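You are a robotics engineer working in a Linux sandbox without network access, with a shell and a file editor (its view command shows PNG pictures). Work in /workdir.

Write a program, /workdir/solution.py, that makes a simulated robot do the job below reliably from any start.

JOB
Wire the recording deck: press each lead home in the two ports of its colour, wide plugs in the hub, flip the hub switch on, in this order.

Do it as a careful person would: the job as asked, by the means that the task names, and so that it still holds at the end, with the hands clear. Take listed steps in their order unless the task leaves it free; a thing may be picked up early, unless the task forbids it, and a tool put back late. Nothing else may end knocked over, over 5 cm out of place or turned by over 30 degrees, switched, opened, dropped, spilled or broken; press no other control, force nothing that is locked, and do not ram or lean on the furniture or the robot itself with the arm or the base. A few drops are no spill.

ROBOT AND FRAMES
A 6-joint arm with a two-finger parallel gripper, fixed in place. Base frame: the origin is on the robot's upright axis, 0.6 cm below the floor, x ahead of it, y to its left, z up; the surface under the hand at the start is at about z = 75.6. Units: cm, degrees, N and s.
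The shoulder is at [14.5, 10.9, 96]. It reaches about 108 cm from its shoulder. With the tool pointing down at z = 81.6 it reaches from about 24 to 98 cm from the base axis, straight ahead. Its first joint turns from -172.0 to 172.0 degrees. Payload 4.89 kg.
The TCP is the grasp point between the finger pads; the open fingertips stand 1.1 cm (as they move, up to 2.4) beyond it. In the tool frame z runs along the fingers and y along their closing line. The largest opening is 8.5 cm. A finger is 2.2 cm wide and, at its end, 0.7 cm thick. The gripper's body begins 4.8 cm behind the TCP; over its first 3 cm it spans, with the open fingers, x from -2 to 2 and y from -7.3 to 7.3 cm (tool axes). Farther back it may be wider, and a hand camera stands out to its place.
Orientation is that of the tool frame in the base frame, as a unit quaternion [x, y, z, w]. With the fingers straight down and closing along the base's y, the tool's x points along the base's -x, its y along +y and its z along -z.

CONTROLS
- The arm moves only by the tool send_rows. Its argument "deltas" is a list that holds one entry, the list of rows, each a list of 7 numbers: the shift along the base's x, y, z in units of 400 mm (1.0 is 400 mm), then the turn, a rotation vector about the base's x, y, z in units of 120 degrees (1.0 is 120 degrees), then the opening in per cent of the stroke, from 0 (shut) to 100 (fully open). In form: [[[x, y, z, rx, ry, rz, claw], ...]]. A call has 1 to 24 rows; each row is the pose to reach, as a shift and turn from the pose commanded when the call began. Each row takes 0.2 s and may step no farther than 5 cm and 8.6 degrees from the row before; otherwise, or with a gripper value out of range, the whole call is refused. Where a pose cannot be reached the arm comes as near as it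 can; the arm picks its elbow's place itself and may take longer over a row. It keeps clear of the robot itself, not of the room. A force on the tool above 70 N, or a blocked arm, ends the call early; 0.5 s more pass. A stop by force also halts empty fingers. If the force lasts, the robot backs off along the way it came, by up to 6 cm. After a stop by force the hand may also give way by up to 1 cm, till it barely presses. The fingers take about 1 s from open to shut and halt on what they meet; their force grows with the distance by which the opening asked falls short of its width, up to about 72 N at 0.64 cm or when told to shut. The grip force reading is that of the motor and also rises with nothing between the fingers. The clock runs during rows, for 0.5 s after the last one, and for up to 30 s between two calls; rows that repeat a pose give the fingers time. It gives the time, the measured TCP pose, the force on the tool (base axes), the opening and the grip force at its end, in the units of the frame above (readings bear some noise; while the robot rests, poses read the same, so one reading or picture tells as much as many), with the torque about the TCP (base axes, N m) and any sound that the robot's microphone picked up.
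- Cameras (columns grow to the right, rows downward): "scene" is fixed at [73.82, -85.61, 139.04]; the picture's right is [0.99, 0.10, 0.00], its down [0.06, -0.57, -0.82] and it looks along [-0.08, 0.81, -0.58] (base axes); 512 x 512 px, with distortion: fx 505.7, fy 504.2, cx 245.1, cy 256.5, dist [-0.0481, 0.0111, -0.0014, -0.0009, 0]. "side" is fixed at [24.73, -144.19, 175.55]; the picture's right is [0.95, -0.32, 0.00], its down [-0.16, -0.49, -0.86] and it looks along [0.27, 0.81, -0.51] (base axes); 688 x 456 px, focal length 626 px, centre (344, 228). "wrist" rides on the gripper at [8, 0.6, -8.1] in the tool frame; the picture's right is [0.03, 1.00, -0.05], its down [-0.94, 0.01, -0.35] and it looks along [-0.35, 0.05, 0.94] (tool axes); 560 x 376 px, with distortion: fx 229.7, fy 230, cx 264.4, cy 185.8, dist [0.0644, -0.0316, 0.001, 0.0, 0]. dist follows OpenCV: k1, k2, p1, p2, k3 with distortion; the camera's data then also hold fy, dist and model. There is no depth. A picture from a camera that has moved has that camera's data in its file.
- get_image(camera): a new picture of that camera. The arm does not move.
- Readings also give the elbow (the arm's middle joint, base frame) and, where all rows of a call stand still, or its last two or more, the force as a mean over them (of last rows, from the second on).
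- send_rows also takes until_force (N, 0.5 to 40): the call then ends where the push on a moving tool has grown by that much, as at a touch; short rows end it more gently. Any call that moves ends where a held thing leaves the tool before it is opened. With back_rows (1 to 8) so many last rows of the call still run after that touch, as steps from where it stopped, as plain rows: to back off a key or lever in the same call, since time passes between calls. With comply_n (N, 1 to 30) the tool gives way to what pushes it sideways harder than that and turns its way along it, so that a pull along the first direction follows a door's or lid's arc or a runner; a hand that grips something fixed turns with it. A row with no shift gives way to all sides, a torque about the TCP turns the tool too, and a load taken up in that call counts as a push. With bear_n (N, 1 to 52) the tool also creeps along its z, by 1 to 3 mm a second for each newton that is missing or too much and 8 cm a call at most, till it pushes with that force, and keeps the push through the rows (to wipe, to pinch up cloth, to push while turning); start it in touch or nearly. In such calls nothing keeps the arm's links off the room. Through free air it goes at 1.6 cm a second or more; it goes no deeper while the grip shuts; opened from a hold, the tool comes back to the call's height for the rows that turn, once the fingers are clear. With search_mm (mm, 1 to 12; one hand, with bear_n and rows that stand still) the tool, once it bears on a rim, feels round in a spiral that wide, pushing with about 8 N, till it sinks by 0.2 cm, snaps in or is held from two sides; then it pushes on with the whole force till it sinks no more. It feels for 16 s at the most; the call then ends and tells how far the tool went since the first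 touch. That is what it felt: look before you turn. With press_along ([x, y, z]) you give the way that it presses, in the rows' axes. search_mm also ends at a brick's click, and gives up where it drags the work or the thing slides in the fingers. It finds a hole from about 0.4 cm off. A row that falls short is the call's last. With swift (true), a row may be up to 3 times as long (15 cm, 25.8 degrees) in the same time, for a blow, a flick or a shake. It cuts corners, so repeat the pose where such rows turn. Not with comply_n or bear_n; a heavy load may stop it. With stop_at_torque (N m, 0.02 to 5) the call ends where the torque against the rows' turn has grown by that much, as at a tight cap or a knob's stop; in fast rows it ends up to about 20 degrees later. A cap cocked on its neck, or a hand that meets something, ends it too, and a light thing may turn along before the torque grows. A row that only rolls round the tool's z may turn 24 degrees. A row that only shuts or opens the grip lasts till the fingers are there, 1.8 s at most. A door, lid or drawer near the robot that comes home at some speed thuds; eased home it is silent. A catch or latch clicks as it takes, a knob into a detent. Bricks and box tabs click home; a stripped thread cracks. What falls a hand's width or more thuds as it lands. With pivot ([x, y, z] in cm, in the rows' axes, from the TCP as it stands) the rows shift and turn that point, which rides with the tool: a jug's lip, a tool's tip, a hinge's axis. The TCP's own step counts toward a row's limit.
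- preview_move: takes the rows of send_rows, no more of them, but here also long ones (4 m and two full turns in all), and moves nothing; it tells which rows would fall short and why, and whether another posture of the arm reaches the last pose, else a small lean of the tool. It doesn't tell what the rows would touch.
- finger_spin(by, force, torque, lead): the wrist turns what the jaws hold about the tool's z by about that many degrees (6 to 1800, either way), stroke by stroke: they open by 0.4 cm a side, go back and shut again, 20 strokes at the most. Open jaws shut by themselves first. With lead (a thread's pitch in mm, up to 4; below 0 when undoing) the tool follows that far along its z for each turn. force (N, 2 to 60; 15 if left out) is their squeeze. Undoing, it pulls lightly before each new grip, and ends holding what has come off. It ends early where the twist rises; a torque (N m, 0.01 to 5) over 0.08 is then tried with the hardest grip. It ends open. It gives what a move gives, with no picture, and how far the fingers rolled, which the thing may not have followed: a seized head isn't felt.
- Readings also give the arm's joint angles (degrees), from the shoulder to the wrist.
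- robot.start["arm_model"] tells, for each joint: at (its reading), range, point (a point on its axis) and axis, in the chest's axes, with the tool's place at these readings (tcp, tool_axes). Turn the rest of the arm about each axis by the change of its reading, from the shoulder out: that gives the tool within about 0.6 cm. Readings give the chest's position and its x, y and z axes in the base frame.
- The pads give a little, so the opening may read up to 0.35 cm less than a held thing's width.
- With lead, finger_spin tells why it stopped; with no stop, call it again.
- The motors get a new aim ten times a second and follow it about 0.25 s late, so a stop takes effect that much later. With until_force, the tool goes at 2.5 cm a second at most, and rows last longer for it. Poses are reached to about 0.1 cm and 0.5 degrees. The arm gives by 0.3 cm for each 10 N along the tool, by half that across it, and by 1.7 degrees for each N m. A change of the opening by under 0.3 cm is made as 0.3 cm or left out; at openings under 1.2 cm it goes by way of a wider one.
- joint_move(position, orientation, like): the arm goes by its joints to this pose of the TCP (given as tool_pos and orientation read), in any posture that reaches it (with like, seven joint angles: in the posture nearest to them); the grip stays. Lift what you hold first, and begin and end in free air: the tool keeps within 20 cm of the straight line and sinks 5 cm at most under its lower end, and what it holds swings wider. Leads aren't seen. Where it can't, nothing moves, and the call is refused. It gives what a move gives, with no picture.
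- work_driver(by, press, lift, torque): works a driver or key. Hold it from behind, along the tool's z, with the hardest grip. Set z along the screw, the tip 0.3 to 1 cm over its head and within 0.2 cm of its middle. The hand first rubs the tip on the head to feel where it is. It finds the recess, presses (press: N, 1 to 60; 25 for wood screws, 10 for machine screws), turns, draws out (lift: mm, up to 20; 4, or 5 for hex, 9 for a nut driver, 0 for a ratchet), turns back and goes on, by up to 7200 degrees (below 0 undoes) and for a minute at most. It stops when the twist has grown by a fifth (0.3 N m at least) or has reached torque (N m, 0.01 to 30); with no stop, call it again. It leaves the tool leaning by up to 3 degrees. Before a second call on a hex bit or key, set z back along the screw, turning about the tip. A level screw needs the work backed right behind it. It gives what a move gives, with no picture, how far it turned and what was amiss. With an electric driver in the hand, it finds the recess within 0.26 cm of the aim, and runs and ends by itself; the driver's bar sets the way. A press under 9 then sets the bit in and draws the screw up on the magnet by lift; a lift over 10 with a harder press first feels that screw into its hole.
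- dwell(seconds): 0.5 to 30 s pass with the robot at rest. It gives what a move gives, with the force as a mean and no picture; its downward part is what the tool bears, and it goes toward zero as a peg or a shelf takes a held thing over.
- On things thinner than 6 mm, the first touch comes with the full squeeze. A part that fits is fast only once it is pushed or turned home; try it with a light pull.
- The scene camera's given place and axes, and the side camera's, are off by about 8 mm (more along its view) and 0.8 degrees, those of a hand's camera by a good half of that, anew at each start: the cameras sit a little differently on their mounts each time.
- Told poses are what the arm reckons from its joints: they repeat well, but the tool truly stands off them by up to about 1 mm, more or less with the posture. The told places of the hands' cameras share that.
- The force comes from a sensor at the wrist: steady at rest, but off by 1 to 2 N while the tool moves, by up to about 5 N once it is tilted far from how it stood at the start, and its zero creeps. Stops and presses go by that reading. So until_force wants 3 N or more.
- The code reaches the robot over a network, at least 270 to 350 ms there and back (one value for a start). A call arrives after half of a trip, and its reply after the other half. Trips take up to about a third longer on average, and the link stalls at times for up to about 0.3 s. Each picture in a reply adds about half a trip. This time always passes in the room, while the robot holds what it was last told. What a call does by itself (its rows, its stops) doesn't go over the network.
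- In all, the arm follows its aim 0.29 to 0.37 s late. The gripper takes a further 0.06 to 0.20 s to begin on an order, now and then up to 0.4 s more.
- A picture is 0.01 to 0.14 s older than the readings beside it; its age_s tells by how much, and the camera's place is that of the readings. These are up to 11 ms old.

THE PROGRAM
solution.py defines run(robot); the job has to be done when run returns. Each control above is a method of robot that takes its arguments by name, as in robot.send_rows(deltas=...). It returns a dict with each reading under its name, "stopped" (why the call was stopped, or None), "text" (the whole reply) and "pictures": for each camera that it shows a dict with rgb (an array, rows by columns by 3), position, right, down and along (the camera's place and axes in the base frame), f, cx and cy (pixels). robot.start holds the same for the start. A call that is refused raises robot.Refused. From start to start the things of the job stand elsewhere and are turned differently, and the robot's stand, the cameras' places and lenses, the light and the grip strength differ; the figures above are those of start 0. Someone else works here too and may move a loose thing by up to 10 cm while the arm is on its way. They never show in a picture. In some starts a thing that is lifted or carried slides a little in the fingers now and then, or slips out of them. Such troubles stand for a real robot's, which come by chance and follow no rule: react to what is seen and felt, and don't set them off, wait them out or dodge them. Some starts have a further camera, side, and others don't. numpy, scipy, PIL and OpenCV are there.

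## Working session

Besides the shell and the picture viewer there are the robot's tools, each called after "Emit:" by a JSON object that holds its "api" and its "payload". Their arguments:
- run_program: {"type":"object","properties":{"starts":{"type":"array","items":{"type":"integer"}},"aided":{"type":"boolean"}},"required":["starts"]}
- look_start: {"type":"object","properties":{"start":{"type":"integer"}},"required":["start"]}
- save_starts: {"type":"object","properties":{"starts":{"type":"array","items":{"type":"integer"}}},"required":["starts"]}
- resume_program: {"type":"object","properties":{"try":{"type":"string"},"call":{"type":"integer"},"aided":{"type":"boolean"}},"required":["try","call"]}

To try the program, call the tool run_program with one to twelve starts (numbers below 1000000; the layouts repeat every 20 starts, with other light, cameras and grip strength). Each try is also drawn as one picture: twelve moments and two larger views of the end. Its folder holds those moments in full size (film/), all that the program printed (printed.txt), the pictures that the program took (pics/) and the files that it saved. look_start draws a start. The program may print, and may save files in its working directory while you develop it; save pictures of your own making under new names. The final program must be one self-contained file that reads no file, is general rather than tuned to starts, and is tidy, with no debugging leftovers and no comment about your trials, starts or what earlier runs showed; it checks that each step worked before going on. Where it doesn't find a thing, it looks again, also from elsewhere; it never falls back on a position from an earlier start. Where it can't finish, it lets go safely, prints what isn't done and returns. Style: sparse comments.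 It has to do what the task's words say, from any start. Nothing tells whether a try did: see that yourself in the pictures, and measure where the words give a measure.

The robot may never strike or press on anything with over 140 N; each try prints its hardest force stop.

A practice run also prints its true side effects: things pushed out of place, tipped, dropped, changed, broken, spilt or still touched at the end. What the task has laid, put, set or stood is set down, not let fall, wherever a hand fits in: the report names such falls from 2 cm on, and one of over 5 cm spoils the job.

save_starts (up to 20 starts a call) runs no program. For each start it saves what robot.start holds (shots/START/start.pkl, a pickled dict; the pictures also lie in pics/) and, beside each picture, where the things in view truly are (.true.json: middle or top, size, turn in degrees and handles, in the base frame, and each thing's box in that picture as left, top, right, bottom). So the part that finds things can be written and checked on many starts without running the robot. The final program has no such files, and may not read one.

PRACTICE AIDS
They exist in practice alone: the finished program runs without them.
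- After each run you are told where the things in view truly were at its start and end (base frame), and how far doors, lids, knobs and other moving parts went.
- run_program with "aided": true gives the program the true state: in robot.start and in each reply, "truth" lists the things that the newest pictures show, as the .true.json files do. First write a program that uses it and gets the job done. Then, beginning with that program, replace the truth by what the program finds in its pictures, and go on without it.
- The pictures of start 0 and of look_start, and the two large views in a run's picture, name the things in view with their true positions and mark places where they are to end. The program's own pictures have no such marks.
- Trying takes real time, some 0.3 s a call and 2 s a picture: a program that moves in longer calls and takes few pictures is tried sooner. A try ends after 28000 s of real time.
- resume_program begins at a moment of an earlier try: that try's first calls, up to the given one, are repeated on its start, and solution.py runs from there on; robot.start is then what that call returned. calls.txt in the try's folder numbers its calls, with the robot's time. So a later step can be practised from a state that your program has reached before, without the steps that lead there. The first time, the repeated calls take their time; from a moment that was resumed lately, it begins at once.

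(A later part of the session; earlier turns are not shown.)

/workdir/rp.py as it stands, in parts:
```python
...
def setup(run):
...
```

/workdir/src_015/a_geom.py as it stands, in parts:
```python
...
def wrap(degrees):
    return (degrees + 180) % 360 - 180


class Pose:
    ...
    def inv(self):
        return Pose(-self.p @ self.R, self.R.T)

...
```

```bash
cd /workdir; cat src/e_plugs.py; cat mkres.py sm.py rd.sh
```

```text
Kind = namedtuple("Kind", "name half_width half_height rounding tip tip_half_width")
WIDE = Kind("wide", 0.85, 0.45, 0.15, 1.0, 0.6)
NARROW = Kind("narrow", 0.65, 0.45, 0.15, 0.8, 0.42)
JACK = Kind("round", 0.6, 0.55, 0.33, 1.5, 0.18)
BARREL = Kind("round", 0.6, 0.55, 0.33, 1.0, 0.25)
LEADS = {"red": (WIDE, NARROW), "orange": (JACK, JACK), "yellow": (WIDE, NARROW),
         "green": (WIDE, NARROW), "blue": (BARREL, BARREL), "white": (WIDE, NARROW)}
HUES = {"red": (-35, 13), "orange": (13, 34), "yellow": (34, 68), "green": (90, 165),
        "blue": (195, 250)}
BODY_HALF = 1.3
SLEEVE_END = -2.1

# A plug's frame lies in the middle of its body, x toward its metal tip.
Plug = namedtuple("Plug", "colour kind pose score")
Port = namedtuple("Port", "colour kind y")
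# A lead's lane is the range of y that it takes up in front of the ports.
Lead = namedtuple("Lead", "colour plugs ends cord lane")


def seat(port):
    return Pose((-BODY_HALF - 0.05, port.y, PORT_Z))


def on_ground(points):
    """The points of the plate, or of the table beside it, that lie under these."""
    x, y, _ = np.moveaxis(points, -1, 0)
    beside = (abs(y) > DECK_SIZE[1] / 2 + 0.2) | (x < -FACE_FROM_MIDDLE - DECK_SIZE[0] / 2)
    return np.stack([x, y, -DECK_THICK * beside], -1)


def flat(pose):
    return Pose(on_ground(pose.p), rot("z", pose.yaw))


def ramp(values, low, high):
    return np.clip((values - low) / (high - low), 0, 1)


def paint(view, points, mask=None):
    """Marks the convex outline of these points in a mask of the view's size."""
    mask = np.zeros(view.rgb.shape[:2], np.uint8) if mask is None else mask
    pixels = np.clip(view.project(points).reshape(-1, 2), -2000, 2000)
    return cv2.fillConvexPoly(mask, cv2.convexHull(np.round(pixels * 4).astype(np.int32)), 1, shift=2)


def background(image, size):
    small = np.clip(image * 50, 0, 255).astype(np.uint8)[::4, ::4]
    return cv2.resize(cv2.medianBlur(small, size), image.shape[1::-1]).astype(np.float32) / 50


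def table_colour(view):
    rim = deck_outline(1.2) - (FACE_FROM_MIDDLE, 0, DECK_THICK)
    rim = rim[seen(view, rim)]
    return np.median(sample(view.balanced, view.project(rim)), 0) if len(rim) else np.ones(3)


def read_colours(view):
    """Adds to the view, for each colour, how surely (member) and strongly (tint) pixels show it."""
    hx, hy = DECK_SIZE[0] / 2 + FACE_FROM_MIDDLE - 1.5, DECK_SIZE[1] / 2 - 0.7
    plate = lattice(np.linspace(-hx, 0, 28), np.linspace(-hy, hy, 64), 0).reshape(-1, 3)
    plate = plate[(plate - view.pose.p) @ view.pose.R[:, 2] > 1]
    on_plate = paint(view, plate) > 0
    rgb = cv2.GaussianBlur(view.rgb, (0, 0), 0.6) + 1
    bare = on_plate & (view.clear > 0)
    view.balanced = rgb = rgb / np.median(rgb[bare][::7], 0)
    hue = (cv2.cvtColor(rgb, cv2.COLOR_RGB2HSV)[..., 0] + 60) % 360 - 60
    high, low = rgb.max(-1), rgb.min(-1)
    vivid = (high - low) / np.sqrt(high + 0.1)

    shade = rgb / high[..., None]
    table = table_colour(view)
    around = background(np.where(on_plate[..., None], table, rgb), 11) + 0.01
    away = np.minimum(*(np.abs(shade - tone / tone.max(-1, keepdims=True)).max(-1) for tone in (table, around)))
    inside = paint(view, np.vstack([plate, plate + (5, 0, 0)])) > 0
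    unlike_table = np.where(inside, 1, ramp(away, 0.1, 0.2)).astype(np.float32)

    view.member, view.tint = {}, {}
    for colour, (first, last) in HUES.items():
        level = 0.25 if colour == "green" else 0.4
        in_band = ramp(hue, first - 3, first + 3) * ramp(hue, last + 3, last - 3)
        view.member[colour] = in_band * ramp(vivid, 0.7 * level, 1.3 * level) * unlike_table
        view.tint[colour] = in_band * (high - low)
    window = np.ones((int(3.6 * view.focal[0] / max(view.pose.p[2] - 3, 8)),) * 2, np.uint8)
    ground = np.maximum(background(np.where(bare, low, 1), 31), cv2.morphologyEx(low, cv2.MORPH_OPEN, window))
    pale = ramp(low / high, 0.64, 0.76)
    view.member["white"] = ramp(low / np.maximum(ground, 0.7), 1.35, 1.85) * pale * unlike_table
    view.tint["white"] = low
    view.lead = np.clip(sum(view.member.values()), 0, 1)
    strength = np.where(view.member["white"] > 0.1, low - ground, high - low)
    view.thin = view.lead * ramp(strength / (cv2.dilate(strength, np.ones((5, 5))) + 1e-3), 0.35, 0.6)
    view.free = view.clear
    return view


def label_colour(views, place):
    """The colour of the label at this place, from the view that faces it best."""
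    spots = place + lattice(0, (-0.9, 0, 0.9), (-0.9, 0.9)).reshape(-1, 3)
    views = [v for v in views if seen(v, spots, 4).all()]
    views.sort(key=lambda v: np.linalg.norm(v.pose.p - place))
    rgb = np.median([sample(v.balanced, v.project(spots)) for v in views[:3]], (0, 1))
    hue, saturation, _ = cv2.cvtColor(np.float32([[rgb]]), cv2.COLOR_RGB2HSV)[0, 0]
    if saturation < 0.37:
        return "white"
    hue = (hue + 60) % 360 - 60
    return min(HUES, key=lambda colour: max(HUES[colour][0] - hue, hue - HUES[colour][1]))


def box(x0, x1, half_y, half_z):
    return lattice((x0, x1), (-half_y, half_y), (-half_z, half_z)).reshape(-1, 3)


def plug_parts(kind, grow=0.0):
    """Corners of the body, the sleeve with the start of the cord, and the metal tip."""
    return (box(-BODY_HALF - grow, BODY_HALF + grow, kind.half_width + grow, kind.half_height + grow),
            box(SLEEVE_END - 0.5, -BODY_HALF, 0.33 + grow, 0.3 + grow),
            box(BODY_HALF, BODY_HALF + kind.tip + grow, kind.tip_half_width + grow, 0.22 + grow))


def within(pixels, corners):
    hull = cv2.convexHull(corners.astype(np.float32))[:, 0]
    edge, arm = np.roll(hull, -1, 0) - hull, pixels[:, None] - hull
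    side = edge[:, 0] * arm[..., 1] - edge[:, 1] * arm[..., 0]
    return (side >= 0).all(1) | (side <= 0).all(1)


def silhouette(plug, view):
    """Points on the plug's outline in this view and their outward normals, in its own frame."""
    kind, pose = plug.kind, plug.pose
    eye = pose.inv()(view.pose.p)
    core = plug_parts(kind, -kind.rounding)[0]
    ring = core[cv2.convexHull(view.project(pose(core)).astype(np.float32), returnPoints=False)[:, 0]]
    edges = np.roll(ring, -1, 0) - ring
    normals = np.cross(edges, ring - eye)
    spans = np.linalg.norm(normals, axis=1)
    normals *= (np.sign((normals * ring).sum(1)) / spans)[:, None]
    counts = np.round(spans / np.linalg.norm(eye) / 0.15).astype(int)
    index = np.repeat(np.arange(len(ring)), counts)
    share = np.concatenate([(np.arange(n) + 0.5) / max(n, 1) for n in counts])[:, None]
    normals = normals[index]
    points = ring[index] + share * edges[index] + kind.rounding * normals

    body, sleeve = (view.project(pose(part)) for part in plug_parts(kind, 0.05)[:2])
    beyond = view.project(pose(points + 0.1 * normals))
    keep = ~within(beyond, sleeve)
    flank = np.cross((1, 0, 0), eye) / np.hypot(*eye[1:])
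    flanks = np.repeat([flank, -flank], 4, 0)
    xs = np.tile(np.linspace(-1.55, -2.0, 4), 2)[:, None]
    cone = xs * (1, 0, 0) + (0.36 + 0.11 * (xs + BODY_HALF)) * flanks
    shown = ~within(view.project(pose(cone + 0.1 * flanks)), body)
    return np.vstack([points[keep], cone[shown]]), np.vstack([normals[keep], flanks[shown]])


def find_edges(plug, view, reach):
    """Outline points with the pixels where the plug's colour ends, the normals and what is visible."""
    points, normals = silhouette(plug, view)
    pixels = view.project(plug.pose(points))
    outward = (view.project(plug.pose(points + 0.05 * normals)) - pixels) / 0.05
    scale = np.linalg.norm(outward, axis=1, keepdims=True)
    outward /= scale
    span = max(reach * scale.mean(), 2.0)
    steps = np.arange(-span - 3, span + 3.01, 0.25)
    line = pixels[:, None] + steps[:, None] * outward[:, None]
    tint = sample(view.tint[plug.colour], line)
    fall = -ndimage.gaussian_filter1d(tint, 2, axis=1, order=1, mode="nearest") * 4
    inner, outer = np.roll(tint, 7, 1), np.roll(tint, -10, 1)
    if plug.colour == "white":
        ends = outer < inner * np.where(np.roll(sample(view.member["white"], line), -10, 1) < 0.5, 0.85, 0.7)
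    else:
        member = sample(view.member[plug.colour], line)
        ends = (np.roll(member, 6, 1) > 0.5) & (outer < 0.5 * inner)
        fall *= 1 - 0.8 * np.roll(member, -12, 1)
    merit = fall * ends * (np.abs(steps) <= span) * np.exp(-0.5 * (steps / span) ** 2)
    merit *= (fall >= np.roll(fall, 1, 1)) & (fall > np.roll(fall, -1, 1))
    best, rows = merit.argmax(1), np.arange(len(points))
    visible = sample(view.free, pixels) > 0.9
    found = visible & (merit[rows, best] > 0.025)
    return points[found], line[rows, best][found], outward[found], visible.sum()


def fit_plug(plug, views, prior, spread, reaches=(0.3, 0.2, 0.12)):
    """Fits the plug to its outlines near a prior pose (spread: cm and degrees in its own axes).

    The score of the result is the share of the visible outline that was met."""
    spread = np.r_[spread[:3], np.radians(spread[3:])]
    start = prior.inv() * plug.pose
    x = np.r_[start.p, cv2.Rodrigues(start.R)[0].ravel()]
    for reach in reaches:
        edges = [find_edges(plug, view, reach) for view in views]

        def misses(x):
            pose = prior * Pose(x[:3], rotvec(x[3:]))
            return np.concatenate([((view.project(pose(points)) - pixels) * outward).sum(1)
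                                   for view, (points, pixels, outward, _) in zip(views, edges)])

        first = misses(x)
        slopes = np.array([misses(x + 1e-3 * e) - first for e in np.eye(6)]).T / 1e-3
        change = np.zeros(6)
        for scale in (reach * 8, reach * 5, 0.5):
            weights = 1 / (1 + ((first + slopes @ change) / scale) ** 2) / 0.8 ** 2
            change = -np.linalg.solve(slopes.T * weights @ slopes + np.diag(spread ** -2.0),
                                      slopes.T * weights @ first + x / spread ** 2)
        x = x + change
        met = np.exp(-0.5 * ((first + slopes @ change) / 0.8) ** 2).sum()
        plug = plug._replace(pose=prior * Pose(x[:3], rotvec(x[3:])),
                             score=met / (sum(e[3] for e in edges) + 5))
    return plug


def coverage(plug, views, points):
    """How well these points of the plug show its colour; other leads in front count by half."""
    total = weight = 0
    for view in views:
        pixels = view.project(plug.pose(points))
        own, free = sample(view.member[plug.colour], pixels), sample(view.free, pixels)
        hidden = sample(view.lead, pixels) - own
        total += (free * (own + 0.1 * hidden)).sum()
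        weight += (free * (1 - 0.7 * hidden)).sum()
    return (total + 0.5) / (weight + 1)


def body_points(kind):
    return lattice(np.linspace(-1.1, 1.1, 7), np.linspace(-1, 1, 5) * (kind.half_width - 0.15),
                   kind.half_height - 0.2).reshape(-1, 3)


def refine_lying(plug, views):
    """Refines a plug that lies on the deck and scores how well it explains the views."""
    views = [v for v in views if seen(v, plug.pose(body_points(plug.kind))).mean() > 0.5]
    if not views:
        return plug._replace(score=0.0)
    plug = fit_plug(plug, views, flat(plug.pose).shifted(z=plug.kind.half_height), (0.5, 0.5, 0.1, 4, 4, 15))
    body = coverage(plug, views, body_points(plug.kind))
    sleeve = coverage(plug, views, lattice(np.linspace(-1.5, -2.5, 6), 0, 0))
    ahead = coverage(plug, views, lattice(BODY_HALF + plug.kind.tip + np.linspace(0.3, 0.9, 4), 0, 0))
    level = flat(plug.pose).shifted(z=plug.kind.half_height)
    if plug.pose.p[2] < level.p[2] + 0.2:
        plug = plug._replace(pose=level)
    around = coverage(plug, views, lattice((-2, -1, 0, 1), (-1.3, 1.3), 0).reshape(-1, 3))
    score = (0.3 + 0.7 * plug.score) * body * (0.4 + 0.6 * sleeve) * (1 - 0.15 * ahead) * (1 - 0.7 * around ** 3)
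    return plug._replace(score=score)


CELL = 0.1
MAP_X, MAP_Y = np.arange(-34, 0.01, CELL), np.arange(-46, 36.01, CELL)


def on_map(image, points):
    return sample(image, (points[..., 1::-1] - (MAP_Y[0], MAP_X[0])) / CELL)


def top_maps(views):
    """For each colour, the deck seen from above; the steepest views count most."""
    cells = on_ground(lattice(MAP_X, MAP_Y, 0)) + (0, 0, 0.6)
    sums = {colour: [0, 1e-4] for colour in LEADS}
    for view in views:
        pixels, sight = view.project(cells), cells - view.pose.p
        weight = sample(view.free, pixels) * (sight[..., 2] ** 2 / (sight ** 2).sum(-1)) ** 3
        lead = sample(view.lead, pixels)
        for colour, pair in sums.items():
            own = sample(view.member[colour], pixels)
            pair[0] += weight * (own + 0.04 * (lead - own))
            pair[1] += weight * (1 - 0.85 * (lead - own))
    return {colour: (total / weight).astype(np.float32) for colour, (total, weight) in sums.items()}


def plug_guesses(top, colour, kind):
    """The poses at which a template of body and sleeve matches a top map best."""
    i, j = np.nonzero(cv2.blur(top, (9, 9))[::2, ::2] > 0.6)
    spots = on_ground(lattice(MAP_X, MAP_Y, 0)[2 * i, 2 * j]) + (0, 0, kind.half_height)
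    spots = spots[on_map(cv2.blur(top, (61, 61)), spots) < 0.6]
    w = kind.half_width
    zones = [(1.0, lattice(np.linspace(-1.15, 1.15, 6), (0.15 - w, 0, w - 0.15), 0)),
             (0.4, lattice((-1.6, -1.9, -2.2, -2.5), 0, 0)),
             (-0.3, lattice((-1, -0.35, 0.35, 1), (-w - 0.3, w + 0.3), 0)),
             (-0.2, lattice((-1.75, -2.1), (-0.7, 0.7), 0)),
             (-0.2, lattice((1.7, BODY_HALF + kind.tip + 0.4), (0.1 - w, 0, w - 0.1), 0))]
    yaws = np.arange(-180, 180, 10)
    turns = rot("z", yaws[:, None])
    scores = np.zeros((len(spots), len(yaws)))
    for weight, zone in zones if len(spots) else ():
        turned = np.einsum("aij,kj->aki", turns, zone.reshape(-1, 3))
        scores += weight * on_map(top, spots[:, None, None] + turned).mean(-1)
    guesses = []
    while len(guesses) < 6 and scores.max(initial=0) > 0.6:
        k, a = np.unravel_index(scores.argmax(), scores.shape)
        if len(guesses) > 1 and scores[k, a] < 0.75 * guesses[1].score:
            break
        guesses.append(Plug(colour, kind, Pose(spots[k], turns[a]), scores[k, a]))
        scores[np.ix_(np.linalg.norm(spots - spots[k], axis=1) < 0.85, abs(wrap(yaws - yaws[a])) < 45)] = 0
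    return guesses


def overlap(one, two):
    inside = np.abs(two.pose.inv()(one.pose(body_points(one.kind))))
    return np.mean((inside[:, 0] < BODY_HALF) & (inside[:, 1] < two.kind.half_width))


def find_plugs(views, tops, ports):
    """The loose plugs that belong into these ports, as far as the views show them."""
    plugs = []
    for colour in LEADS:
        kinds = [port.kind for port in ports if port.colour == colour]
        found = {}
        for kind in set(kinds):
            fits = [refine_lying(guess, views) for guess in plug_guesses(tops[colour], colour, kind)]
            found[kind] = [plug for plug in fits if plug.score > 0.35] + [None]

        def worth(choice):
            clash = len(choice) == 2 and max(overlap(*choice), overlap(*choice[::-1]))
            return sum(plug.score - 0.25 for plug in choice) - 1.5 * clash

        choices = [[plug for plug in pick if plug] for pick in product(*(found[k] for k in kinds))]
        plugs += max(choices, key=worth)
    return plugs


def distance_to(places, points):
    return cKDTree(places[:, :2]).query(points[..., :2])[0]


def find_lead(colour, top, plugs):
    """A lead as its top map shows it, or None; thick places stand in for plugs that weren't found."""
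    cells = lattice(MAP_X, MAP_Y, 0.3)
    cord = (top > 0.4) & (cv2.blur(top, (45, 45)) < 0.6)
    pieces = ndimage.label(cv2.dilate(np.uint8(cord), np.ones((15, 15))))[0]
    sizes = np.bincount(pieces[cord & (cells[..., 0] > -26)], minlength=1)
    if sizes.max() < 200:
        return None
    cord &= np.isin(pieces, np.flatnonzero(sizes > 0.25 * sizes.max()))
    plugs = [plug for plug in plugs if plug.colour == colour]
    thickness = cv2.blur(np.float32(cord), (13, 13))
    ends = [plug.pose.p for plug in plugs] or cells[thickness > 0.9 * thickness.max()]
    ys = np.r_[cells[cord & (cells[..., 0] > -16)][:, 1], np.array(ends)[:, 1]]
    return Lead(colour, plugs, np.array(ends), cells[cord][::3], np.percentile(ys, (1, 99)))
# mkres.py EXPERIMENT|- ROUNDS run:call ...   (resume with call-1)
import sys,pickle,re,subprocess,numpy as np
from tools import log
exp,rounds=sys.argv[1],int(sys.argv[2]); S={}
for spec in sys.argv[3:]:
    run,c=spec.split(':'); c=int(c); C=pickle.load(open(f'runs/{run}/cal.pkl','rb')); L=log(run)
    n,p,R,seated=[f for f in C['frames'] if f[0]==c][0]
    latched=int(re.search(rf'call {c} .*latched (\d+)',open(f'runs/{run}/notes.txt').read())[1])
    S[L[c-1][2]['time']]=dict(at=list(L[c-1][2]['tool_pos']),frame=(p.tolist(),R.tolist()),fix=[a.tolist() for a in C['fix']],told=[a.tolist() for a in C['told']],ports=[(k,float(y)) for k,y in C['ports']],
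        seated=seated,latched=latched,levels=[{k:int(v) for k,v in d.items()} for d in C['levels'][c]],home=(list(L[0][2]['tool_pos']),list(L[0][2]['orientation'])))
subprocess.run(['./build.sh','dev'])
open('solution.py','a').write(f'''
DEV_ROUNDS = {rounds}
_S = {S!r}
def experiment(job):
    if job.wire_all(): print('switch', job.switch_on())
def _run(robot):
    s = _S[min(_S, key=lambda t: abs(t - robot.start['time']) / 20 + np.linalg.norm(np.subtract(_S[t]['at'], robot.start['tool_pos'])))]
    arm = Arm.__new__(Arm); arm.robot = robot; arm.reply = robot.start
    arm.aim = arm.measured(); arm.gap = robot.start['opening']; arm.latched = s['latched']
    arm.home = Pose(s['home'][0], Rotation.from_quat(s['home'][1]).as_matrix())
    arm.frame, arm.mount_fix, arm.told_mount = Pose(*s['frame']), Pose(*s['fix']), Pose(*s['told'])
    ports = [Port(k, LEADS[k][int(abs(y) > HUB_HALF)], y) for k, y in s['ports']]
    job = Job(arm, Deck(arm.frame, ports)); job.deck.seated = {{ports[k] for k in s['seated']}}
    job.levels, job.shifts = map(Counter, s['levels'])
    register(job); experiment(job)
''' + (open(f'src/{exp}.py').read() if exp!='-' else ''))
import sys,glob,re
def summary(d):
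    t=open(d+'/notes.txt').read(); out=[]
    for r in re.split(r'\nround ',t)[1:]:
        call=r.split()[2]; m=re.search(r'-> (\w+) (\w+)(.*)',r)
        if not m: out.append(f'{call}:end'); continue
        s=m[1][0]+m[2][0].upper()
        if m[1]=='move': s+=f"{float(m[3].strip(' []').split()[1]):.0f}"
        g=re.search(r'grasp cost (\S+) firm (\w+) body (\w+)',r)
        if g: s+=('' if g[2]=='True' else 'b' if g[3]=='True' else 'c')+(f'{float(g[1]):.1f}' if float(g[1])>.7 else '')
        if 'snap' in r: s+='+'
        if 'search' in r: s+='S'
        if ' lever ' in r: s+='L'
        if 'flip True' in r: s+='f'
        if 'rolled' in r: s+='R'
        if 'blocked' in r: s+='K'
        if 'snagged' in r: s+='G'
        if 'rise stopped' in r: s+='^'
        if 'thud' in r: s+='THUD'
        if re.search(r'carried.*stopped',r): s+='#'
        if 'aside' in r: s+='>'
        if 'FAILED' in r:
            last=[l.split()[0] for l in r.split('FAILED')[0].strip().split('\n') if l.split()[0] not in('aside','carried')][-1]
            s=f'{call}:{s}!{last}'
        elif '+' not in s: s=f'{call}:{s}'
        out.append(s)
    print(d.split('/')[-1],' '.join(out),'EXC' if 'Traceback' in t else '',open(d+'/printed.txt').read().strip()[-80:])
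for d in sorted(glob.glob(f'/workdir/runs/{sys.argv[1]}*'),key=lambda d:int(d.split('start')[-1])): summary(d)
#!/bin/sh
# rd.sh run call : one round's notes
awk -v c="$2" '/^round /{p=($4==c)} p' /workdir/runs/$1/notes.txt | grep -v '^   [wnr][A-Z](' | cut -c1-${3:-150}
```

```bash
cd /workdir; python sm.py 018; ./rd.sh 018_start1 297 130; ./rd.sh 018_start9 494 130
```

```text
018_start0 45:mG20f 73:mB-27 104:mO-24 135:mW-24f wG+ nG+ 229:mY16f wY+ nY+L 333:mR0f wR+ 395:nR1.5K>!held 431:nRb2.1> 458:nRb2.0> 485:nRb2.0> 512:nRb2.1> 539:nRb2.0> 566:nRb2.1> 593:nRb2.0> 620:nRb2.1> 647:nRb2.0> 674:nRb2.1> 701:nRb2.0> 728:nRb2.0> 755:nRb2.1> 782:nRb2.0> 809:nRb2.1> 836:nRb2.0> 863:nRb2.1> 890:nRb2.0> 917:end  one: a narrow red plug is not in its port.
Not done: the hub is not switched on.
018_start1 45:mG21f 74:mB-27 105:mO-26 136:mW-16 wG+ nG+ 234:mY21f wY+ 297:nYL!lever 357:aYL 398:aY 419:aYL 455:aY 473:aYL 513:aGL 554:aY 578:aGL 618:aYL 657:aGL 697:aGL 736:aY 760:aY 774:mR7f wW+ nW+L 880:rOb2.4> rO+ rO+L rB+L 1031:rBc2.7> 1058:end  one: a narrow red plug is not in its port.
Not done: the hub is not switched on.
018_start3 45:mG26f 74:mB-27 105:mO-24 136:mW-15 167:mG12 nG+ wG1.9+ 264:mY20f wY2.6+ nY+ 359:mR-2f 388:nRL!lever 446:aRL 487:aR 505:aR 523:aR 541:aGL 582:aYL 623:aYL 663:aGL 704:aR 722:aYL 763:aYL 804:aGL 845:aGL 886:aR 904:aG wR+ wW+L nW+L 1035:end  one: a round blue plug is not in its port.
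Not done: the hub is not switched on.
018_start4 45:mG26f 74:mB-27 105:mR-26f 134:mW-11 165:mG12 196:nGL!lever wG+L nG+L nW+L wW+L 429:mO-6 460:mY20f nY+L 533:wYc2.9> 560:wYc2.6> 587:mR26 618:wYc2.8> 645:wY4.1>!shut 672:wY>!shut 699:wY2.0>!shut 726:wY1.5>!shut 753:wY>!shut 780:wY>!shut 807:wY1.4>!shut 834:wY>!shut 861:mO-6 892:wY>!shut 919:wY0.9>!shut 946:wYb2.7> 973:mO-4 1004:end  one: a narrow red plug is not in its port.
Not done: the hub is not switched on.
018_start7 45:mG24!shut 68:mG24!shut 91:mG25f 120:mB-27 151:mO-24 182:mW-12!shut 205:mG12 236:nWc2.6> nW+L wW+ nG+ 373:wG>!held 408:wG>!held 443:wG>!held wG0.8+ 511:mY23!shut 534:mY22!shut 557:mY22f wY+ nY+ 653:mR6G 679:mR6G 705:mR-2f 735:nRLK^!lever 794:aR 810:aR rO+ rO+L wR+ 943:nRL^!lever 1001:aR 1017:aR 1033:aR 1049:aR 1065:aRL 1106:aOL 1146:end  one: a narrow red plug is not in its port.
Not done: the hub is not switched on.
018_start8 45:mG26!shut 68:mG26f 97:mB-27 128:mO-27 159:mW-16 190:mG12 nG+ wG+ wY1.2+ nY+ 355:mR-1f nR+K wR+ wW+ 488:nWc2.6> nW+ 548:rOb2.3> rO+ rO+L rB+ 697:rB#!shut 723:rB1.5#!shut rB1.3+ 784:end  
018_start9 45:mG26f 74:mB-27 105:mO-26 nW+ wW+L 213:mG12 nG+ wG0.7+ 309:mY21f nY+ 370:wYc2.7> wY+ 430:mR6f rO+ 494:rOL!lever 552:aOL 591:aO rO+ rB+ rB+ wR+ nR+ 784:end  
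018_start13 45:mG26f 74:mB-27 105:mO-27 136:mW-16 167:mG12 nG+ wG1.0+ 263:mY16f nY+ wY+ 358:mR-2f nR+ wR+ wW+ nW+ 522:rOb2.3> rO+ 584:rOb2.8> rO+ rB+ rB+ 712:end  
round 8 call 297 t 656 seated 3 latched 3 slid 0.0
   seat green 14.5 [ 0.23 -0.02  0.02] 0.58 [0.99 0.99 0.99]
   seat green 8.5 [ 0.19 -0.04  0.  ] 0.6 [0.99 0.99 0.99]
  plan 1.3 B[-32,-22]2 O[-30,-21]2 R[-8,-2]2 W[-20,-11]2 Y[5,26]1
   narrow [-7.34 24.26  0.45] 58 score 0.85 grasp 0.1 cost 0.1
  -> narrow yellow to 21.0
   close [0.04 0.03 0.  ] 0 0.83
   grasp cost 0.06 firm True body True gap 2.34 [-0.45 -0.    0.22] skew 0 lean 8 z 0.45 true [-0.1   0.05  0.  ] 180 tilt 90
   landed [-0.04 -0.02 -0.02] 
   shut 1.32 27.7 
   carried [-0.55  0.17 -0.83] 1.27 
   held [0.1 0.  0. ] pitch 0.6 score 0.70 kept 0.67 true [-0.24  0.05  0.09] -180 tilt 90
      -0.65 [-0.61 -0.    0.03] [-1.01  0.84 -1.35] 1.27 
      -0.30 [-0.33 -0.    0.  ] [-3.09  0.08 -2.06] 1.27 
      0.05 [-0.18  0.04  0.04] [-9.16  0.5   0.43] 1.27 
      0.40 [ 0.07 -0.01  0.03] [-11.81  -0.84   0.1 ] 1.27 
      lever 0 [-2.76  0.01  0.03] [-9.8  -0.59 29.52] P -11 
      lever -3 [-2.76  0.01  0.  ] [-12.28  -0.73  30.48] P 11 
      lever -6 [-2.78  0.03  0.04] [-16.74  -0.15  29.88] P 24 
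      lever -9 [-2.87  0.03  0.04] [-17.79  -2.41  29.96] P 25 
      lever -12 [-2.94  0.02  0.03] [-21.29  -1.59  34.06] P 31 
      lever -15 [-3.02  0.01  0.01] [-24.05  -0.57  34.39] P 30 
      lever 0 [-2.7  -0.02  0.02] [-13.57  -1.56  41.44] P -23 
      lever -3 [-2.69 -0.   -0.  ] [-16.62  -1.73  41.83] P 8 
      lever -6 [-2.68  0.    0.  ] [-20.19  -1.53  42.45] P 22 
      lever -9 [-2.7   0.02  0.01] [-19.52  -0.47  43.67] P 12 
      lever -12 [-2.71 -0.01  0.02] [-21.69  -1.11  45.2 ] P 28 
      lever -15 [-2.79  0.02  0.02] [-23.54  -3.06  45.34] P 29 
      lever 0 [-2.65 -0.02  0.02] [-13.16  -0.71  40.98] P -22 
      lever -3 [-2.64 -0.    0.01] [-15.97  -1.31  42.48] P 7 
      lever -6 [-2.63 -0.03  0.01] [-18.18  -2.01  42.21] P 18 
      lever -9 [-2.64  0.   -0.01] [-19.79  -0.94  42.68] P 23 
      lever -12 [-2.67 -0.    0.03] [-21.09  -0.25  45.08] P 27 
   FAILED
  shift [ 0.2   0.   -0.16] [ 0.21 -0.   -0.17] 21 18
round 14 call 494 t 1064 seated 7 latched 7 slid 0.4
   seat yellow 21.0 [-0.17 -0.04  0.01] 0.68 [0.99 0.99 0.99]
   seat green 14.5 [-0.23  0.14 -0.  ] 0.77 [0.99 0.98 0.98]
  plan 1.1 B[-31,-23]2 O[-27,-6]1 R[2,11]2
   round [ -4.45 -26.07   0.55] -18 score 0.89 grasp 0.0 cost 0.1
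  -> round orange to -20.5
   close [-0.05  0.06  0.  ] 0 0.83
   grasp cost 0.07 firm True body True gap 2.04 [-0.45 -0.1   0.22] skew 0 lean 8 z 0.55 true [-0.09 -0.03  0.13] 1 tilt 85
   landed [ 0.02 -0.01  0.03] 
   shut 1.19 57.4 
   carried [ 0.47 -1.67 -0.81] 1.19 
   held [ 0.07 -0.02  0.  ] pitch -0.4 score 0.55 kept 0.53 true [-0.1   0.03  0.1 ] 1 tilt 85
      -1.35 [-1.35  0.04 -0.02] [ 0.02 -1.62 -0.66] 1.19 
      -1.00 [-1.05  0.03  0.09] [-3.36 -1.72  1.04] 1.19 
      -0.65 [-0.88  0.01  0.1 ] [-7.04 -1.98  2.92] 1.19 
      -0.30 [-0.63  0.02  0.11] [-10.55  -1.94   2.44] 1.19 
      0.05 [-0.56  0.01  0.12] [-21.24  -1.88   4.37] 1.19 
      0.40 [-0.22  0.03  0.13] [-21.66  -1.43   4.98] 1.19 
      0.75 [0.3  0.04 0.09] [-16.16  -1.66   3.58] 1.19 
      lever 0 [-2.46  0.03 -0.01] [-9.57  1.74 26.48] P -11 
      lever -3 [-2.47  0.02 -0.  ] [-15.31   2.93  27.14] P 23 
      lever -6 [-2.61  0.01 -0.02] [-19.76   1.86  27.69] P 22 
      lever -9 [-2.74  0.   -0.02] [-23.63   1.68  29.03] P 27 
      lever 0 [-2.4   0.01 -0.02] [-13.34   4.6   39.63] P -17 
      lever -3 [-2.44  0.01 -0.01] [-17.15   4.84  41.21] P 13 
      lever -6 [-2.5   0.   -0.01] [-23.32   4.15  41.39] P 39 
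      lever -9 [-2.64 -0.01 -0.03] [-27.41   3.21  43.12] P 37 
      lever 0 [-2.38 -0.02  0.  ] [-12.37   2.35  40.95] P -21 
      lever -3 [-2.37 -0.03 -0.01] [-18.89   2.51  40.91] P 17 
      lever -6 [-2.48 -0.07 -0.02] [-24.19   2.43  41.93] P 38 
      lever -9 [-2.66 -0.05 -0.02] [-30.98   3.    44.44] P 36 
   FAILED
  shift [0.6  0.   0.49] [0.59 0.03 0.47] 30 25
```

```bash
cd /workdir; cat pu.py; python pu.py 018 | cut -c1-260
```

```text
import sys,glob,re,numpy as np
num=lambda s:[float(x) for x in s.split()]
for d in sorted(glob.glob(f'/workdir/runs/{sys.argv[1]}*'),key=lambda d:int(d.split('start')[-1])):
    print(d.split('/')[-1])
    for r in re.split(r'\nround ',open(d+'/notes.txt').read())[1:]:
        m=re.search(r'-> (\w+) (\w+) to (\S+)',r); st=re.findall(r'\n      (-?\d\.\d\d) \[(.*?)\] \[(.*?)\](.*)',r)
        if not m or not st: continue
        lv=re.findall(r'lever (-?\d+) \[(.*?)\] \[(.*?)\] P (-?\d+)(.*)',r); sh=re.search(r'shift \[.*?\] \[(.*?)\]',r)
        if len(sys.argv)>2 and not lv: continue
        y=float(m[3]); s=num(sh[1]) if sh else [0,0,0]
        print(f' {m[1][0]}{m[2][0].upper()}{y:.0f}',' '.join(f'{num(a[1])[0]:.1f}:{-num(a[2])[0]:.0f}' for a in st[-3:]),'+' if 'snap' in st[-1][3] else '',
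          f'L{sum(l[0]=="0" for l in lv)} {lv[-1][0]} P{max(int(l[3]) for l in lv)}'+('+' if 'snap' in lv[-1][4] else '!') if lv else '',f's{s[0]-s[2]*y/27:.1f}',end=' |')
    print()
018_start0
 wG8 -0.7:5 -0.5:10 -0.1:10 +  s0.0 | nG14 -0.5:6 -0.3:12 0.0:12 +  s0.0 | wY5 -0.6:5 -0.4:10 0.1:8 +  s0.0 | nY21 -0.5:7 -0.3:13 0.1:13  L1 -6 P14+ s0.4 | wR2 -0.6:5 -0.4:9 0.0:8 +  s0.0 |
018_start1
 wG8 -0.5:11 -0.3:15 0.1:16 +  s0.0 | nG14 -0.5:8 -0.3:12 0.2:9 +  s0.0 | wY5 -0.3:8 -0.2:15 0.2:12 +  s0.0 | nY21 -0.3:3 -0.2:9 0.1:12  L3 -12 P31! s0.3 | wW-8 -0.4:8 -0.2:15 0.2:14 +  s0.0 | nW-14 -0.3:2 -0.1:9 0.0:14  L1 -6 P8+ s0.0 | rO-5 -0.4:8 -0.3:13 0.
018_start3
 nG14 -0.4:5 -0.2:9 0.1:12 +  s0.0 | wG8 -0.7:4 -0.4:9 -0.0:9 +  s0.0 | wY5 -0.7:6 -0.5:11 -0.1:9 +  s0.0 | nY21 -0.5:5 -0.3:9 0.1:10 +  s0.0 | nR28 -0.4:3 -0.2:9 0.1:9  L3 -12 P24! s0.5 | wR2 -0.6:6 -0.4:11 -0.0:10 +  s0.0 | wW-8 -0.7:6 -0.5:11 -0.2:12  L1 -9
018_start4
 nG14 -0.5:7 -0.2:6 0.2:8  L3 -12 P5! s0.7 | wG8 -0.4:10 0.1:7 0.2:10  L1 -12 P20+ s0.7 | nG14 -0.5:6 -0.2:9 0.2:9  L1 -9 P9+ s0.5 | nW-14 -0.5:6 -0.2:8 0.1:9  L1 -9 P13+ s0.5 | wW-8 -0.1:10 0.3:6 0.5:9  L1 -6 P8+ s0.8 | nY21 -0.2:8 0.2:8 0.4:8  L1 -9 P12+ s0.
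018_start7
 nW-14 -0.2:11 -0.1:14 0.3:13  L1 -6 P15+ s0.4 | wW-8 -0.6:6 -0.4:12 0.0:9 +  s0.0 | nG14 -0.3:12 0.0:13 0.3:12 +  s0.3 | wG8 -0.6:4 -0.4:9 -0.0:10 +  s0.0 | wY5 -0.4:12 -0.0:11 0.3:10 +  s0.3 | nY21 -0.5:6 -0.3:11 0.1:11 +  s0.0 | nR28 -0.5:5 -0.3:10 0.1:11  
018_start8
 nG14 -0.5:6 -0.3:12 0.1:12 +  s0.0 | wG8 -0.5:10 -0.2:14 -0.1:18 +  s0.0 | wY5 -0.5:8 -0.2:11 0.1:15 +  s0.0 | nY21 -0.5:3 -0.3:9 0.1:8 +  s0.0 | nR28 -0.5:7 -0.3:13 0.0:15 +  s-0.0 | wR2 -0.4:7 -0.1:8 0.1:13 +  s0.0 | wW-8 -0.5:9 -0.1:11 0.1:15 +  s0.0 | nW-
018_start9
 nW-14 -0.5:6 -0.2:11 0.1:12 +  s0.0 | wW-8 -0.6:16 -0.4:22 0.1:17  L1 -9 P20+ s0.5 | nG14 -0.7:2 -0.5:7 -0.1:11 +  s0.0 | wG8 -0.7:6 -0.4:10 -0.1:12 +  s-0.0 | nY21 -0.5:7 -0.3:10 0.0:13 +  s0.0 | wY5 -0.7:6 -0.4:10 -0.1:12 +  s0.0 | rO-5 -0.4:15 -0.1:19 0.1:
018_start13
 nG14 -0.7:1 -0.4:4 -0.1:5 +  s0.0 | wG8 -0.5:3 -0.3:6 0.0:6 +  s0.0 | nY21 -0.4:4 -0.1:8 0.1:11 +  s0.0 | wY5 -0.6:2 -0.3:6 -0.0:7 +  s0.0 | nR28 -0.4:4 -0.1:8 0.1:9 +  s0.0 | wR2 -0.7:4 -0.4:9 -0.1:10 +  s0.0 | wW-8 -0.4:9 -0.1:11 0.1:13 +  s0.0 | nW-14 -0.4
```

```bash
cd /workdir; cat tools.py tr.py src/x5.py src/x6.py; cat rp.py
```

```text
import pickle, numpy as np, cv2, json
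from PIL import Image
def start(i): return pickle.load(open(f'/workdir/shots/{i}/start.pkl','rb'))
def grid(ims,n):
    h=max(i.shape[0] for i in ims); w=max(i.shape[1] for i in ims)
    r=(len(ims)+n-1)//n
    o=np.zeros((r*h,n*w,3),np.uint8)
    for k,i in enumerate(ims):
        if i.ndim==2: i=np.dstack([i]*3)
        o[k//n*h:k//n*h+i.shape[0],k%n*w:k%n*w+i.shape[1]]=i
    return o
def up(i,s): return cv2.resize(i,None,fx=s,fy=s,interpolation=cv2.INTER_CUBIC)
def save(i,n): Image.fromarray(i).save('/workdir/tmp/'+n+'.png')
def K(p): return np.array([[p['f'],0,p['cx']],[0,p.get('fy',p['f']),p['cy']],[0,0,1.]])
def Rc(p): return np.array([p['right'],p['down'],p['along']],float)
def ray(p,uv):
    n=cv2.undistortPoints(np.array(uv,float).reshape(-1,1,2),K(p),np.array(p.get('dist',np.zeros(5)),float)).reshape(-1,2)
    return np.c_[n,np.ones(len(n))]@Rc(p)
def onz(p,uv,z):
    d=ray(p,uv); o=np.array(p['position']); return o+d*((z-o[2])/d[:,2:3])
def log(run): return pickle.load(open(f'/workdir/runs/{run}/log.pkl','rb'))
def pics(L,c='wrist'): return [r['pictures'][c] for n,k,r in L[1:] if c in r.get('pictures',{})]
def u8(x): return np.clip(np.nan_to_num(x),0,255).astype(np.uint8)
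from rp import *
run,lo,hi=sys.argv[1],int(sys.argv[2]),int(sys.argv[3])
R,arm,deck,view,rounds=setup(run)
view([r for r in rounds if r<=lo][-1])
for i in range(lo,hi):
    n,k,r=R.L[i]
    if n=='send_rows':
        arm.reply=r; P=arm.pose
        print(i,len(k['deltas'][0]),P.p,f'h{heading(P):.0f}',P.R[:,2],arm.force,r['opening'],extra(r,110))

def _roll(self, plug, gripped, first_side):
    arm = self.arm
    axis = flat(gripped * centred(plug.pose, gripped))
    self.release()
    arm.move(gripped.shifted(z=4), step=1)
    tools = [axis * hand_at((-3.3, -0.25 * first_side), 0, a, 0) for a in (90, -90, 0)]
    tool = next(t for t in tools if self.deck.fits(t, 0))
    self.route(tool.shifted(z=4), gap=0, rest=3)
    ims = []
    def shot(s):
        aim = arm.aim; v = arm.look(); arm.aim = aim
        note('   roll', s, (axis.inv() * arm.pose).p - (0, 0, 2.41), arm.force, extra(arm.reply, 20), _true(plug._replace(pose=axis)))
        q = v.project(axis((-1, 0, 0.5))) * 2
        ims.append(cv2.getRectSubPix(cv2.resize(np.uint8(v.rgb), None, fx=2, fy=2, interpolation=cv2.INTER_CUBIC), (260, 160), (float(q[0]), float(q[1]))))
    arm.move(tool.shifted(z=1.5), step=0.6); shot('above')
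    arm.move(tool.shifted(z=0.2), step=0.2, rest=2); shot('down')
    for d in (0.35, 0.7, 1.0):
        arm.move(tool.shifted(*(axis.R[:2, 1] * d * first_side), 0.2), step=0.1, rest=2); shot(d)
    arm.move(arm.pose.shifted(z=1.5), step=0.15, rest=3); shot('up')
    _Im.fromarray(np.hstack(ims)).save(f'd{ncalls():04d}_roll.jpg', quality=90)
Hand.roll_over = _roll

def experiment(job):
    Deck.crossed = lambda s, lead, frame=None: flip
    for colour, y, flip in [('yellow', 24, False), ('red', -5, True), ('red', -5, True), ('red', -5, True), ('white', -16, False), (None, 0, 0)]:
        views = job.overview(); job.read_leads(views); show_round(job, views, job.plugs)
        if colour: job.relocate(next(l for l in job.leads if l.colour == colour), y, 2.5)
from tools import *
import sys,time,glob
class Stop(Exception): pass
class Replay:
    class Refused(Exception): pass
    def __init__(s,run,upto=10**9):
        s.L=log(run); s.start=s.L[0][2]; s.i=0; s.upto=upto
    def get(s,i):
        r=dict(s.L[i][2])
        if r.get('pictures'): r['pictures']={c:{**p,'rgb':cv2.imdecode(p['rgb'],1)} for c,p in r['pictures'].items()}
        return r
    def __getattr__(s,name):
        def call(**kw):
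            s.i+=1
            if s.i>s.upto or s.i>=len(s.L): raise Stop
            assert s.L[s.i][0]==name,(s.i,name,s.L[s.i][0])
            return s.get(s.i)
        return call
exec(open('/workdir/solution.py').read())
_D['notes']=sys.stdout; _D['save']=False
def sheet(run,kind,n,lo=0,hi=10**9,scale=1,every=1):
    fs=[f for f in sorted(glob.glob(f'/workdir/runs/{run}/d*.jpg')) if any(k in f for k in kind.split()) and lo<=int(f.split('/')[-1][1:5])<=hi][::every]
    ims=[]
    for f in fs:
        im=np.array(Image.open(f)); im=cv2.resize(im,None,fx=scale,fy=scale,interpolation=cv2.INTER_AREA)
        if 'round' not in f: cv2.putText(im,f.split('/')[-1][1:5],(3,12),0,.4,(255,255,255))
        ims.append(im)
    return grid(ims,n)
import os,re
def setup(run):
    R=Replay(run); arm=Arm.__new__(Arm); arm.latched=0; c=f'/workdir/runs/{run}/cal.pkl'
    C=pickle.load(open(c,'rb')); arm.mount_fix=Pose(*C['fix']); arm.told_mount=Pose(*C['told']); NV=7 if int(run[:3])>15 else 4
    ports=[Port(k,LEADS[k][int(abs(y)>HUB_HALF)],y) for k,y in C['ports']]
    deck=Deck(Pose(),ports)
    def view(i):
        n,p,Rm,seated=[f for f in C['frames'] if f[0]<=i+2*NV-2][-1]
        deck.frame=arm.frame=Pose(p,Rm); deck.seated={ports[k] for k in seated}
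        r=R.get(i); v=View(r['pictures']['wrist']); arm.reply=[x[2] for x in R.L[:i] if 'opening' in x[2]][-1]; v.gap=arm.reply['opening']; return arm.place(v)
    rounds=[int(x) for x in re.findall(r'round \d+ call (\d+)',open(f'/workdir/runs/{run}/notes.txt').read())]
    view.all=lambda c:[view(i) for i in range(c-2*NV+2,c+1,2)]
    return R,arm,deck,view,rounds
```

```bash
cd /workdir; cat > t15.py <<'E'
from rp import *
for spec in sys.argv[1:]:
    run,name,*cs=spec.split(':')
    R,arm,deck,view,rounds=setup(run)
    for c in [r for r in rounds if int(cs[0])<r<=int(cs[-1])]:
        view(c); T=R.L[c][2]['truth']
        for t in T:
            if t['name']==name.replace('_',' ')+' plug':
                p=arm.frame.inv()(t['centre'])
                print(run,c,p,t['tilt'],round(wrap(t['yaw']+90-arm.frame.yaw),1),t['size'] if c==cs[0] else '')
print(t)
E
python t15.py 018_start1:narrow_yellow:297:513 018_start3:narrow_red:388:541 018_start4:narrow_green:196:400 018_start7:narrow_red:735:810 018_start7:narrow_red:943:1033 018_start9:round_orange:494:620 018_start13:narrow_red:400:440; ./rd.sh 018_start4 196 130;  ./rd.sh 018_start7 735 150 | tail -32
```

```text
018_start1 357 [-2.43 21.43  0.46] 90 -151.1 
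018_start1 398 [-1.92 21.39  0.46] 90 -148.1 
018_start1 419 [-1.92 21.39  0.46] 90 -148.1 
018_start1 455 [-1.73 21.51  0.46] 90 -137.1 
018_start1 473 [-1.73 21.51  0.46] 90 -137.1 
018_start1 513 [-1.73 21.51  0.46] 90 -139.1 
018_start3 446 [-1.73 27.17  1.59] 112 -171.9 
018_start3 487 [-2.44 26.88  0.69] 103 -152.9 
018_start3 505 [-2.44 26.88  0.69] 103 -152.9 
018_start3 523 [-2.44 26.88  0.69] 103 -152.9 
018_start3 541 [-2.44 26.88  0.69] 103 -152.9 
018_start4 254 [-2.71 15.08  0.41] 90 168.8 
018_start4 299 [-2.8  15.18  0.41] 90 176.5 
018_start4 342 [-1.45 14.54  2.21] 95 179.2 
018_start4 385 [-1.46 14.48  2.31] 92 179.6 
018_start7 794 [-1.85 26.95  1.41] 119 -162.5 
018_start7 810 [-1.85 26.95  1.41] 119 -162.5 
018_start7 1001 [-2.73 26.9   0.71] 103 -140.7 
018_start7 1017 [-2.73 26.9   0.71] 103 -140.7 
018_start7 1033 [-2.73 26.9   0.71] 103 -140.7 
018_start9 552 [-1.06 -5.06  2.38] 90 -0.0 
018_start9 552 [ -1.62 -20.49   2.28] 94 -0.0 
018_start9 591 [-1.06 -5.06  2.38] 90 -0.0 
018_start9 591 [ -1.62 -20.49   2.28] 94 -0.0 
018_start9 615 [-1.06 -5.08  2.38] 90 0.2 
018_start9 615 [ -8.33 -20.67   0.58] 90 -18.8 
018_start13 422 [-1.32 27.5   2.44] 90 -179.5 
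{'name': 'blue lead', 'centre': [64.5, -17.2, 76.6], 'corners': [[74.1, -18.9, 76.9], [72.4, -12.9, 76.9], [57.0, -16.6, 76.6], [57.8, -20.3, 76.6]], 'top_z': 76.9}
round 5 call 196 t 451 seated 0 latched 0 slid 0.0
  plan 5.0 B[-31,-22]2 G[6,16]2 O[20,28]2 R[-30,-21]2 W[-15,-6]2 Y[20,28]2
   wide [-7.2   6.79  0.45] 3 score 0.88 grasp 0.1 cost 0.1
   narrow [-6.49 14.95  0.45] -1 score 0.87 grasp 0.0 cost 0.0
  -> narrow green to 14.5
   close [-0.02 -0.01  0.  ] 0 0.83
   grasp cost 0.00 firm True body True gap 2.34 [-0.45  0.    0.22] skew -0 lean 8 z 0.45 true [-0.11  0.02 -0.04] 179 tilt 90
   landed [ 0.03 -0.02  0.02] 
   shut 1.27 29.4 
   carried [ 0.44  0.56 -0.08] 1.27 
   held [-0.01  0.   -0.  ] pitch 1.2 score 0.60 kept 0.60 true [-0.02 -0.03 -0.07] -180 tilt 90
      -0.65 [-0.71  0.06 -0.02] [ 0.17  0.24 -0.88] 1.27 
      -0.30 [-0.5   0.06 -0.01] [-6.82  1.1   0.33] 1.27 
      0.05 [-0.16  0.02 -0.01] [-6.33  0.98 -0.08] 1.27 
      0.40 [ 0.17  0.02 -0.01] [-8.35 -0.85  0.58] 1.27 
      lever 0 [-2.49  0.11  0.8 ] [-11.75  -0.77  47.8 ] P -9 
      lever -3 [-2.5   0.12  0.79] [-11.53  -0.43  49.69] P -3 
      lever -6 [-2.5   0.11  0.79] [-12.35  -0.93  49.75] P 1 
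      lever -9 [-2.48  0.09  0.79] [-11.34  -1.75  49.84] P 2 
      lever -12 [-2.49  0.12  0.77] [-12.12  -1.7   50.37] P 4 
      lever 0 [-2.48  0.14  0.82] [-17.14  -0.43  58.84] P -13 
      lever -3 [-2.48  0.17  0.79] [-20.31  -1.82  60.78] P -6 
      lever -6 [-2.46  0.16  0.79] [-18.7   -1.5   60.16] P 1 
      lever -9 [-2.44  0.15  0.79] [-18.55  -1.23  60.82] P 2 
      lever -12 [-2.46  0.17  0.77] [-17.53  -2.06  61.54] P 5 
      lever 0 [-2.07  0.29  0.79] [-17.39   2.47  60.04] P -11 
      lever -3 [-2.07  0.23  0.78] [-18.48   0.17  61.19] P -3 
      lever -6 [-2.07  0.24  0.76] [-19.41   0.57  62.74] P 2 
      lever -9 [-2.07  0.27  0.77] [-18.45   1.51  63.88] P 2 
      lever -12 [-2.07  0.23  0.74] [-15.94   1.89  64.03] P 1 
   FAILED
  shift [ 0.4   0.   -0.32] [ 0.48 -0.03 -0.35] 39 39
  plan 1.1 B[-31,-24]2 O[-28,-19]2 R[-8,4]2
   wide [-6.46 -7.11  0.45] 2 score 0.85 grasp 0.2 cost 3.3
   narrow [-6.78  2.73  0.45] -1 score 0.90 grasp 0.3 cost 1.9
  -> narrow red to 27.5
   close [-0.02 -0.02 -0.  ] -1 0.85
   grasp cost 0.30 firm True body True gap 2.34 [-0.45  0.    0.22] skew 0 lean 8 z 0.45 true [-0.1   0.03 -0.04] -180 tilt 90
   landed [-0.    0.05  0.09] 
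   shut 1.28 96.7 
   carried [-0.17  0.13 -0.14] 1.28 
   held [ 0.04  0.01 -0.  ] pitch -0.1 score 0.66 kept 0.64 true [-0.16 -0.02  0.  ] -180 tilt 90
   blocked [-0.73 -0.34  2.03] [-0.32 -0.38 -0.6 ] ['stopped in row 13: the force on the tool changed by as much ']
      -0.65 [-0.71  0.   -0.01] [-1.46  0.04 -0.21] 1.28 
      -0.30 [-0.5  -0.01 -0.02] [-5.47 -0.46  0.06] 1.28 
      0.05 [-0.29  0.01  0.  ] [-9.95 -1.09  0.8 ] 1.28 
      0.40 [ 0.09 -0.    0.01] [-10.8   -0.67   1.75] 1.28 
      lever 0 [-1.63 -0.09  0.5 ] [-10.74 -11.01  35.77] P 12 
      lever -3 [-1.66 -0.1   0.38] [-10.8  -12.28  34.48] P 26 
      lever -6 [-1.67 -0.1   0.32] [-14.22 -11.04  32.91] P 34 
      lever -9 [-1.71 -0.11  0.24] [-12.92 -10.55  32.19] P 27 
      lever 0 [-1.61 -0.28  0.04] [-11.79 -12.57  42.6 ] P -7 
      lever -3 [-1.62 -0.27  0.01] [-18.54 -14.68  41.86] P 31 
      lever -6 [-1.68 -0.25  0.01] [-18.32 -14.06  42.82] P 30 
      lever -9 [-1.66 -0.29  0.03] [-17.85 -12.74  43.43] P 26 
      lever 0 [-1.53 -0.14  0.05] [-12.35 -16.7   41.19] P -17 
      lever -3 [-1.54 -0.14  0.04] [-21.63 -20.03  39.13] P 41 
      lever -6 [-1.53 -0.17  0.04] [-21.14 -19.86  40.53] P 45 
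      lever -9 [-1.54 -0.18  0.04] [-21.11 -19.78  41.46] P 51 
   FAILED
   rise stopped [-0.89 -1.66 -0.8 ] ['stopped in row 2: the force on the tool changed by as much a']
   rise stopped [-0.56 -3.08  1.6 ] ['stopped in row 3: the force on the tool changed by as much a']
   rise stopped [-1.27 -3.14  1.  ] ['stopped in row 3: the force on the tool changed by as much a']
  shift [ 0.4   0.   -0.32] [ 0.31 -0.07 -0.21] 16 10
```

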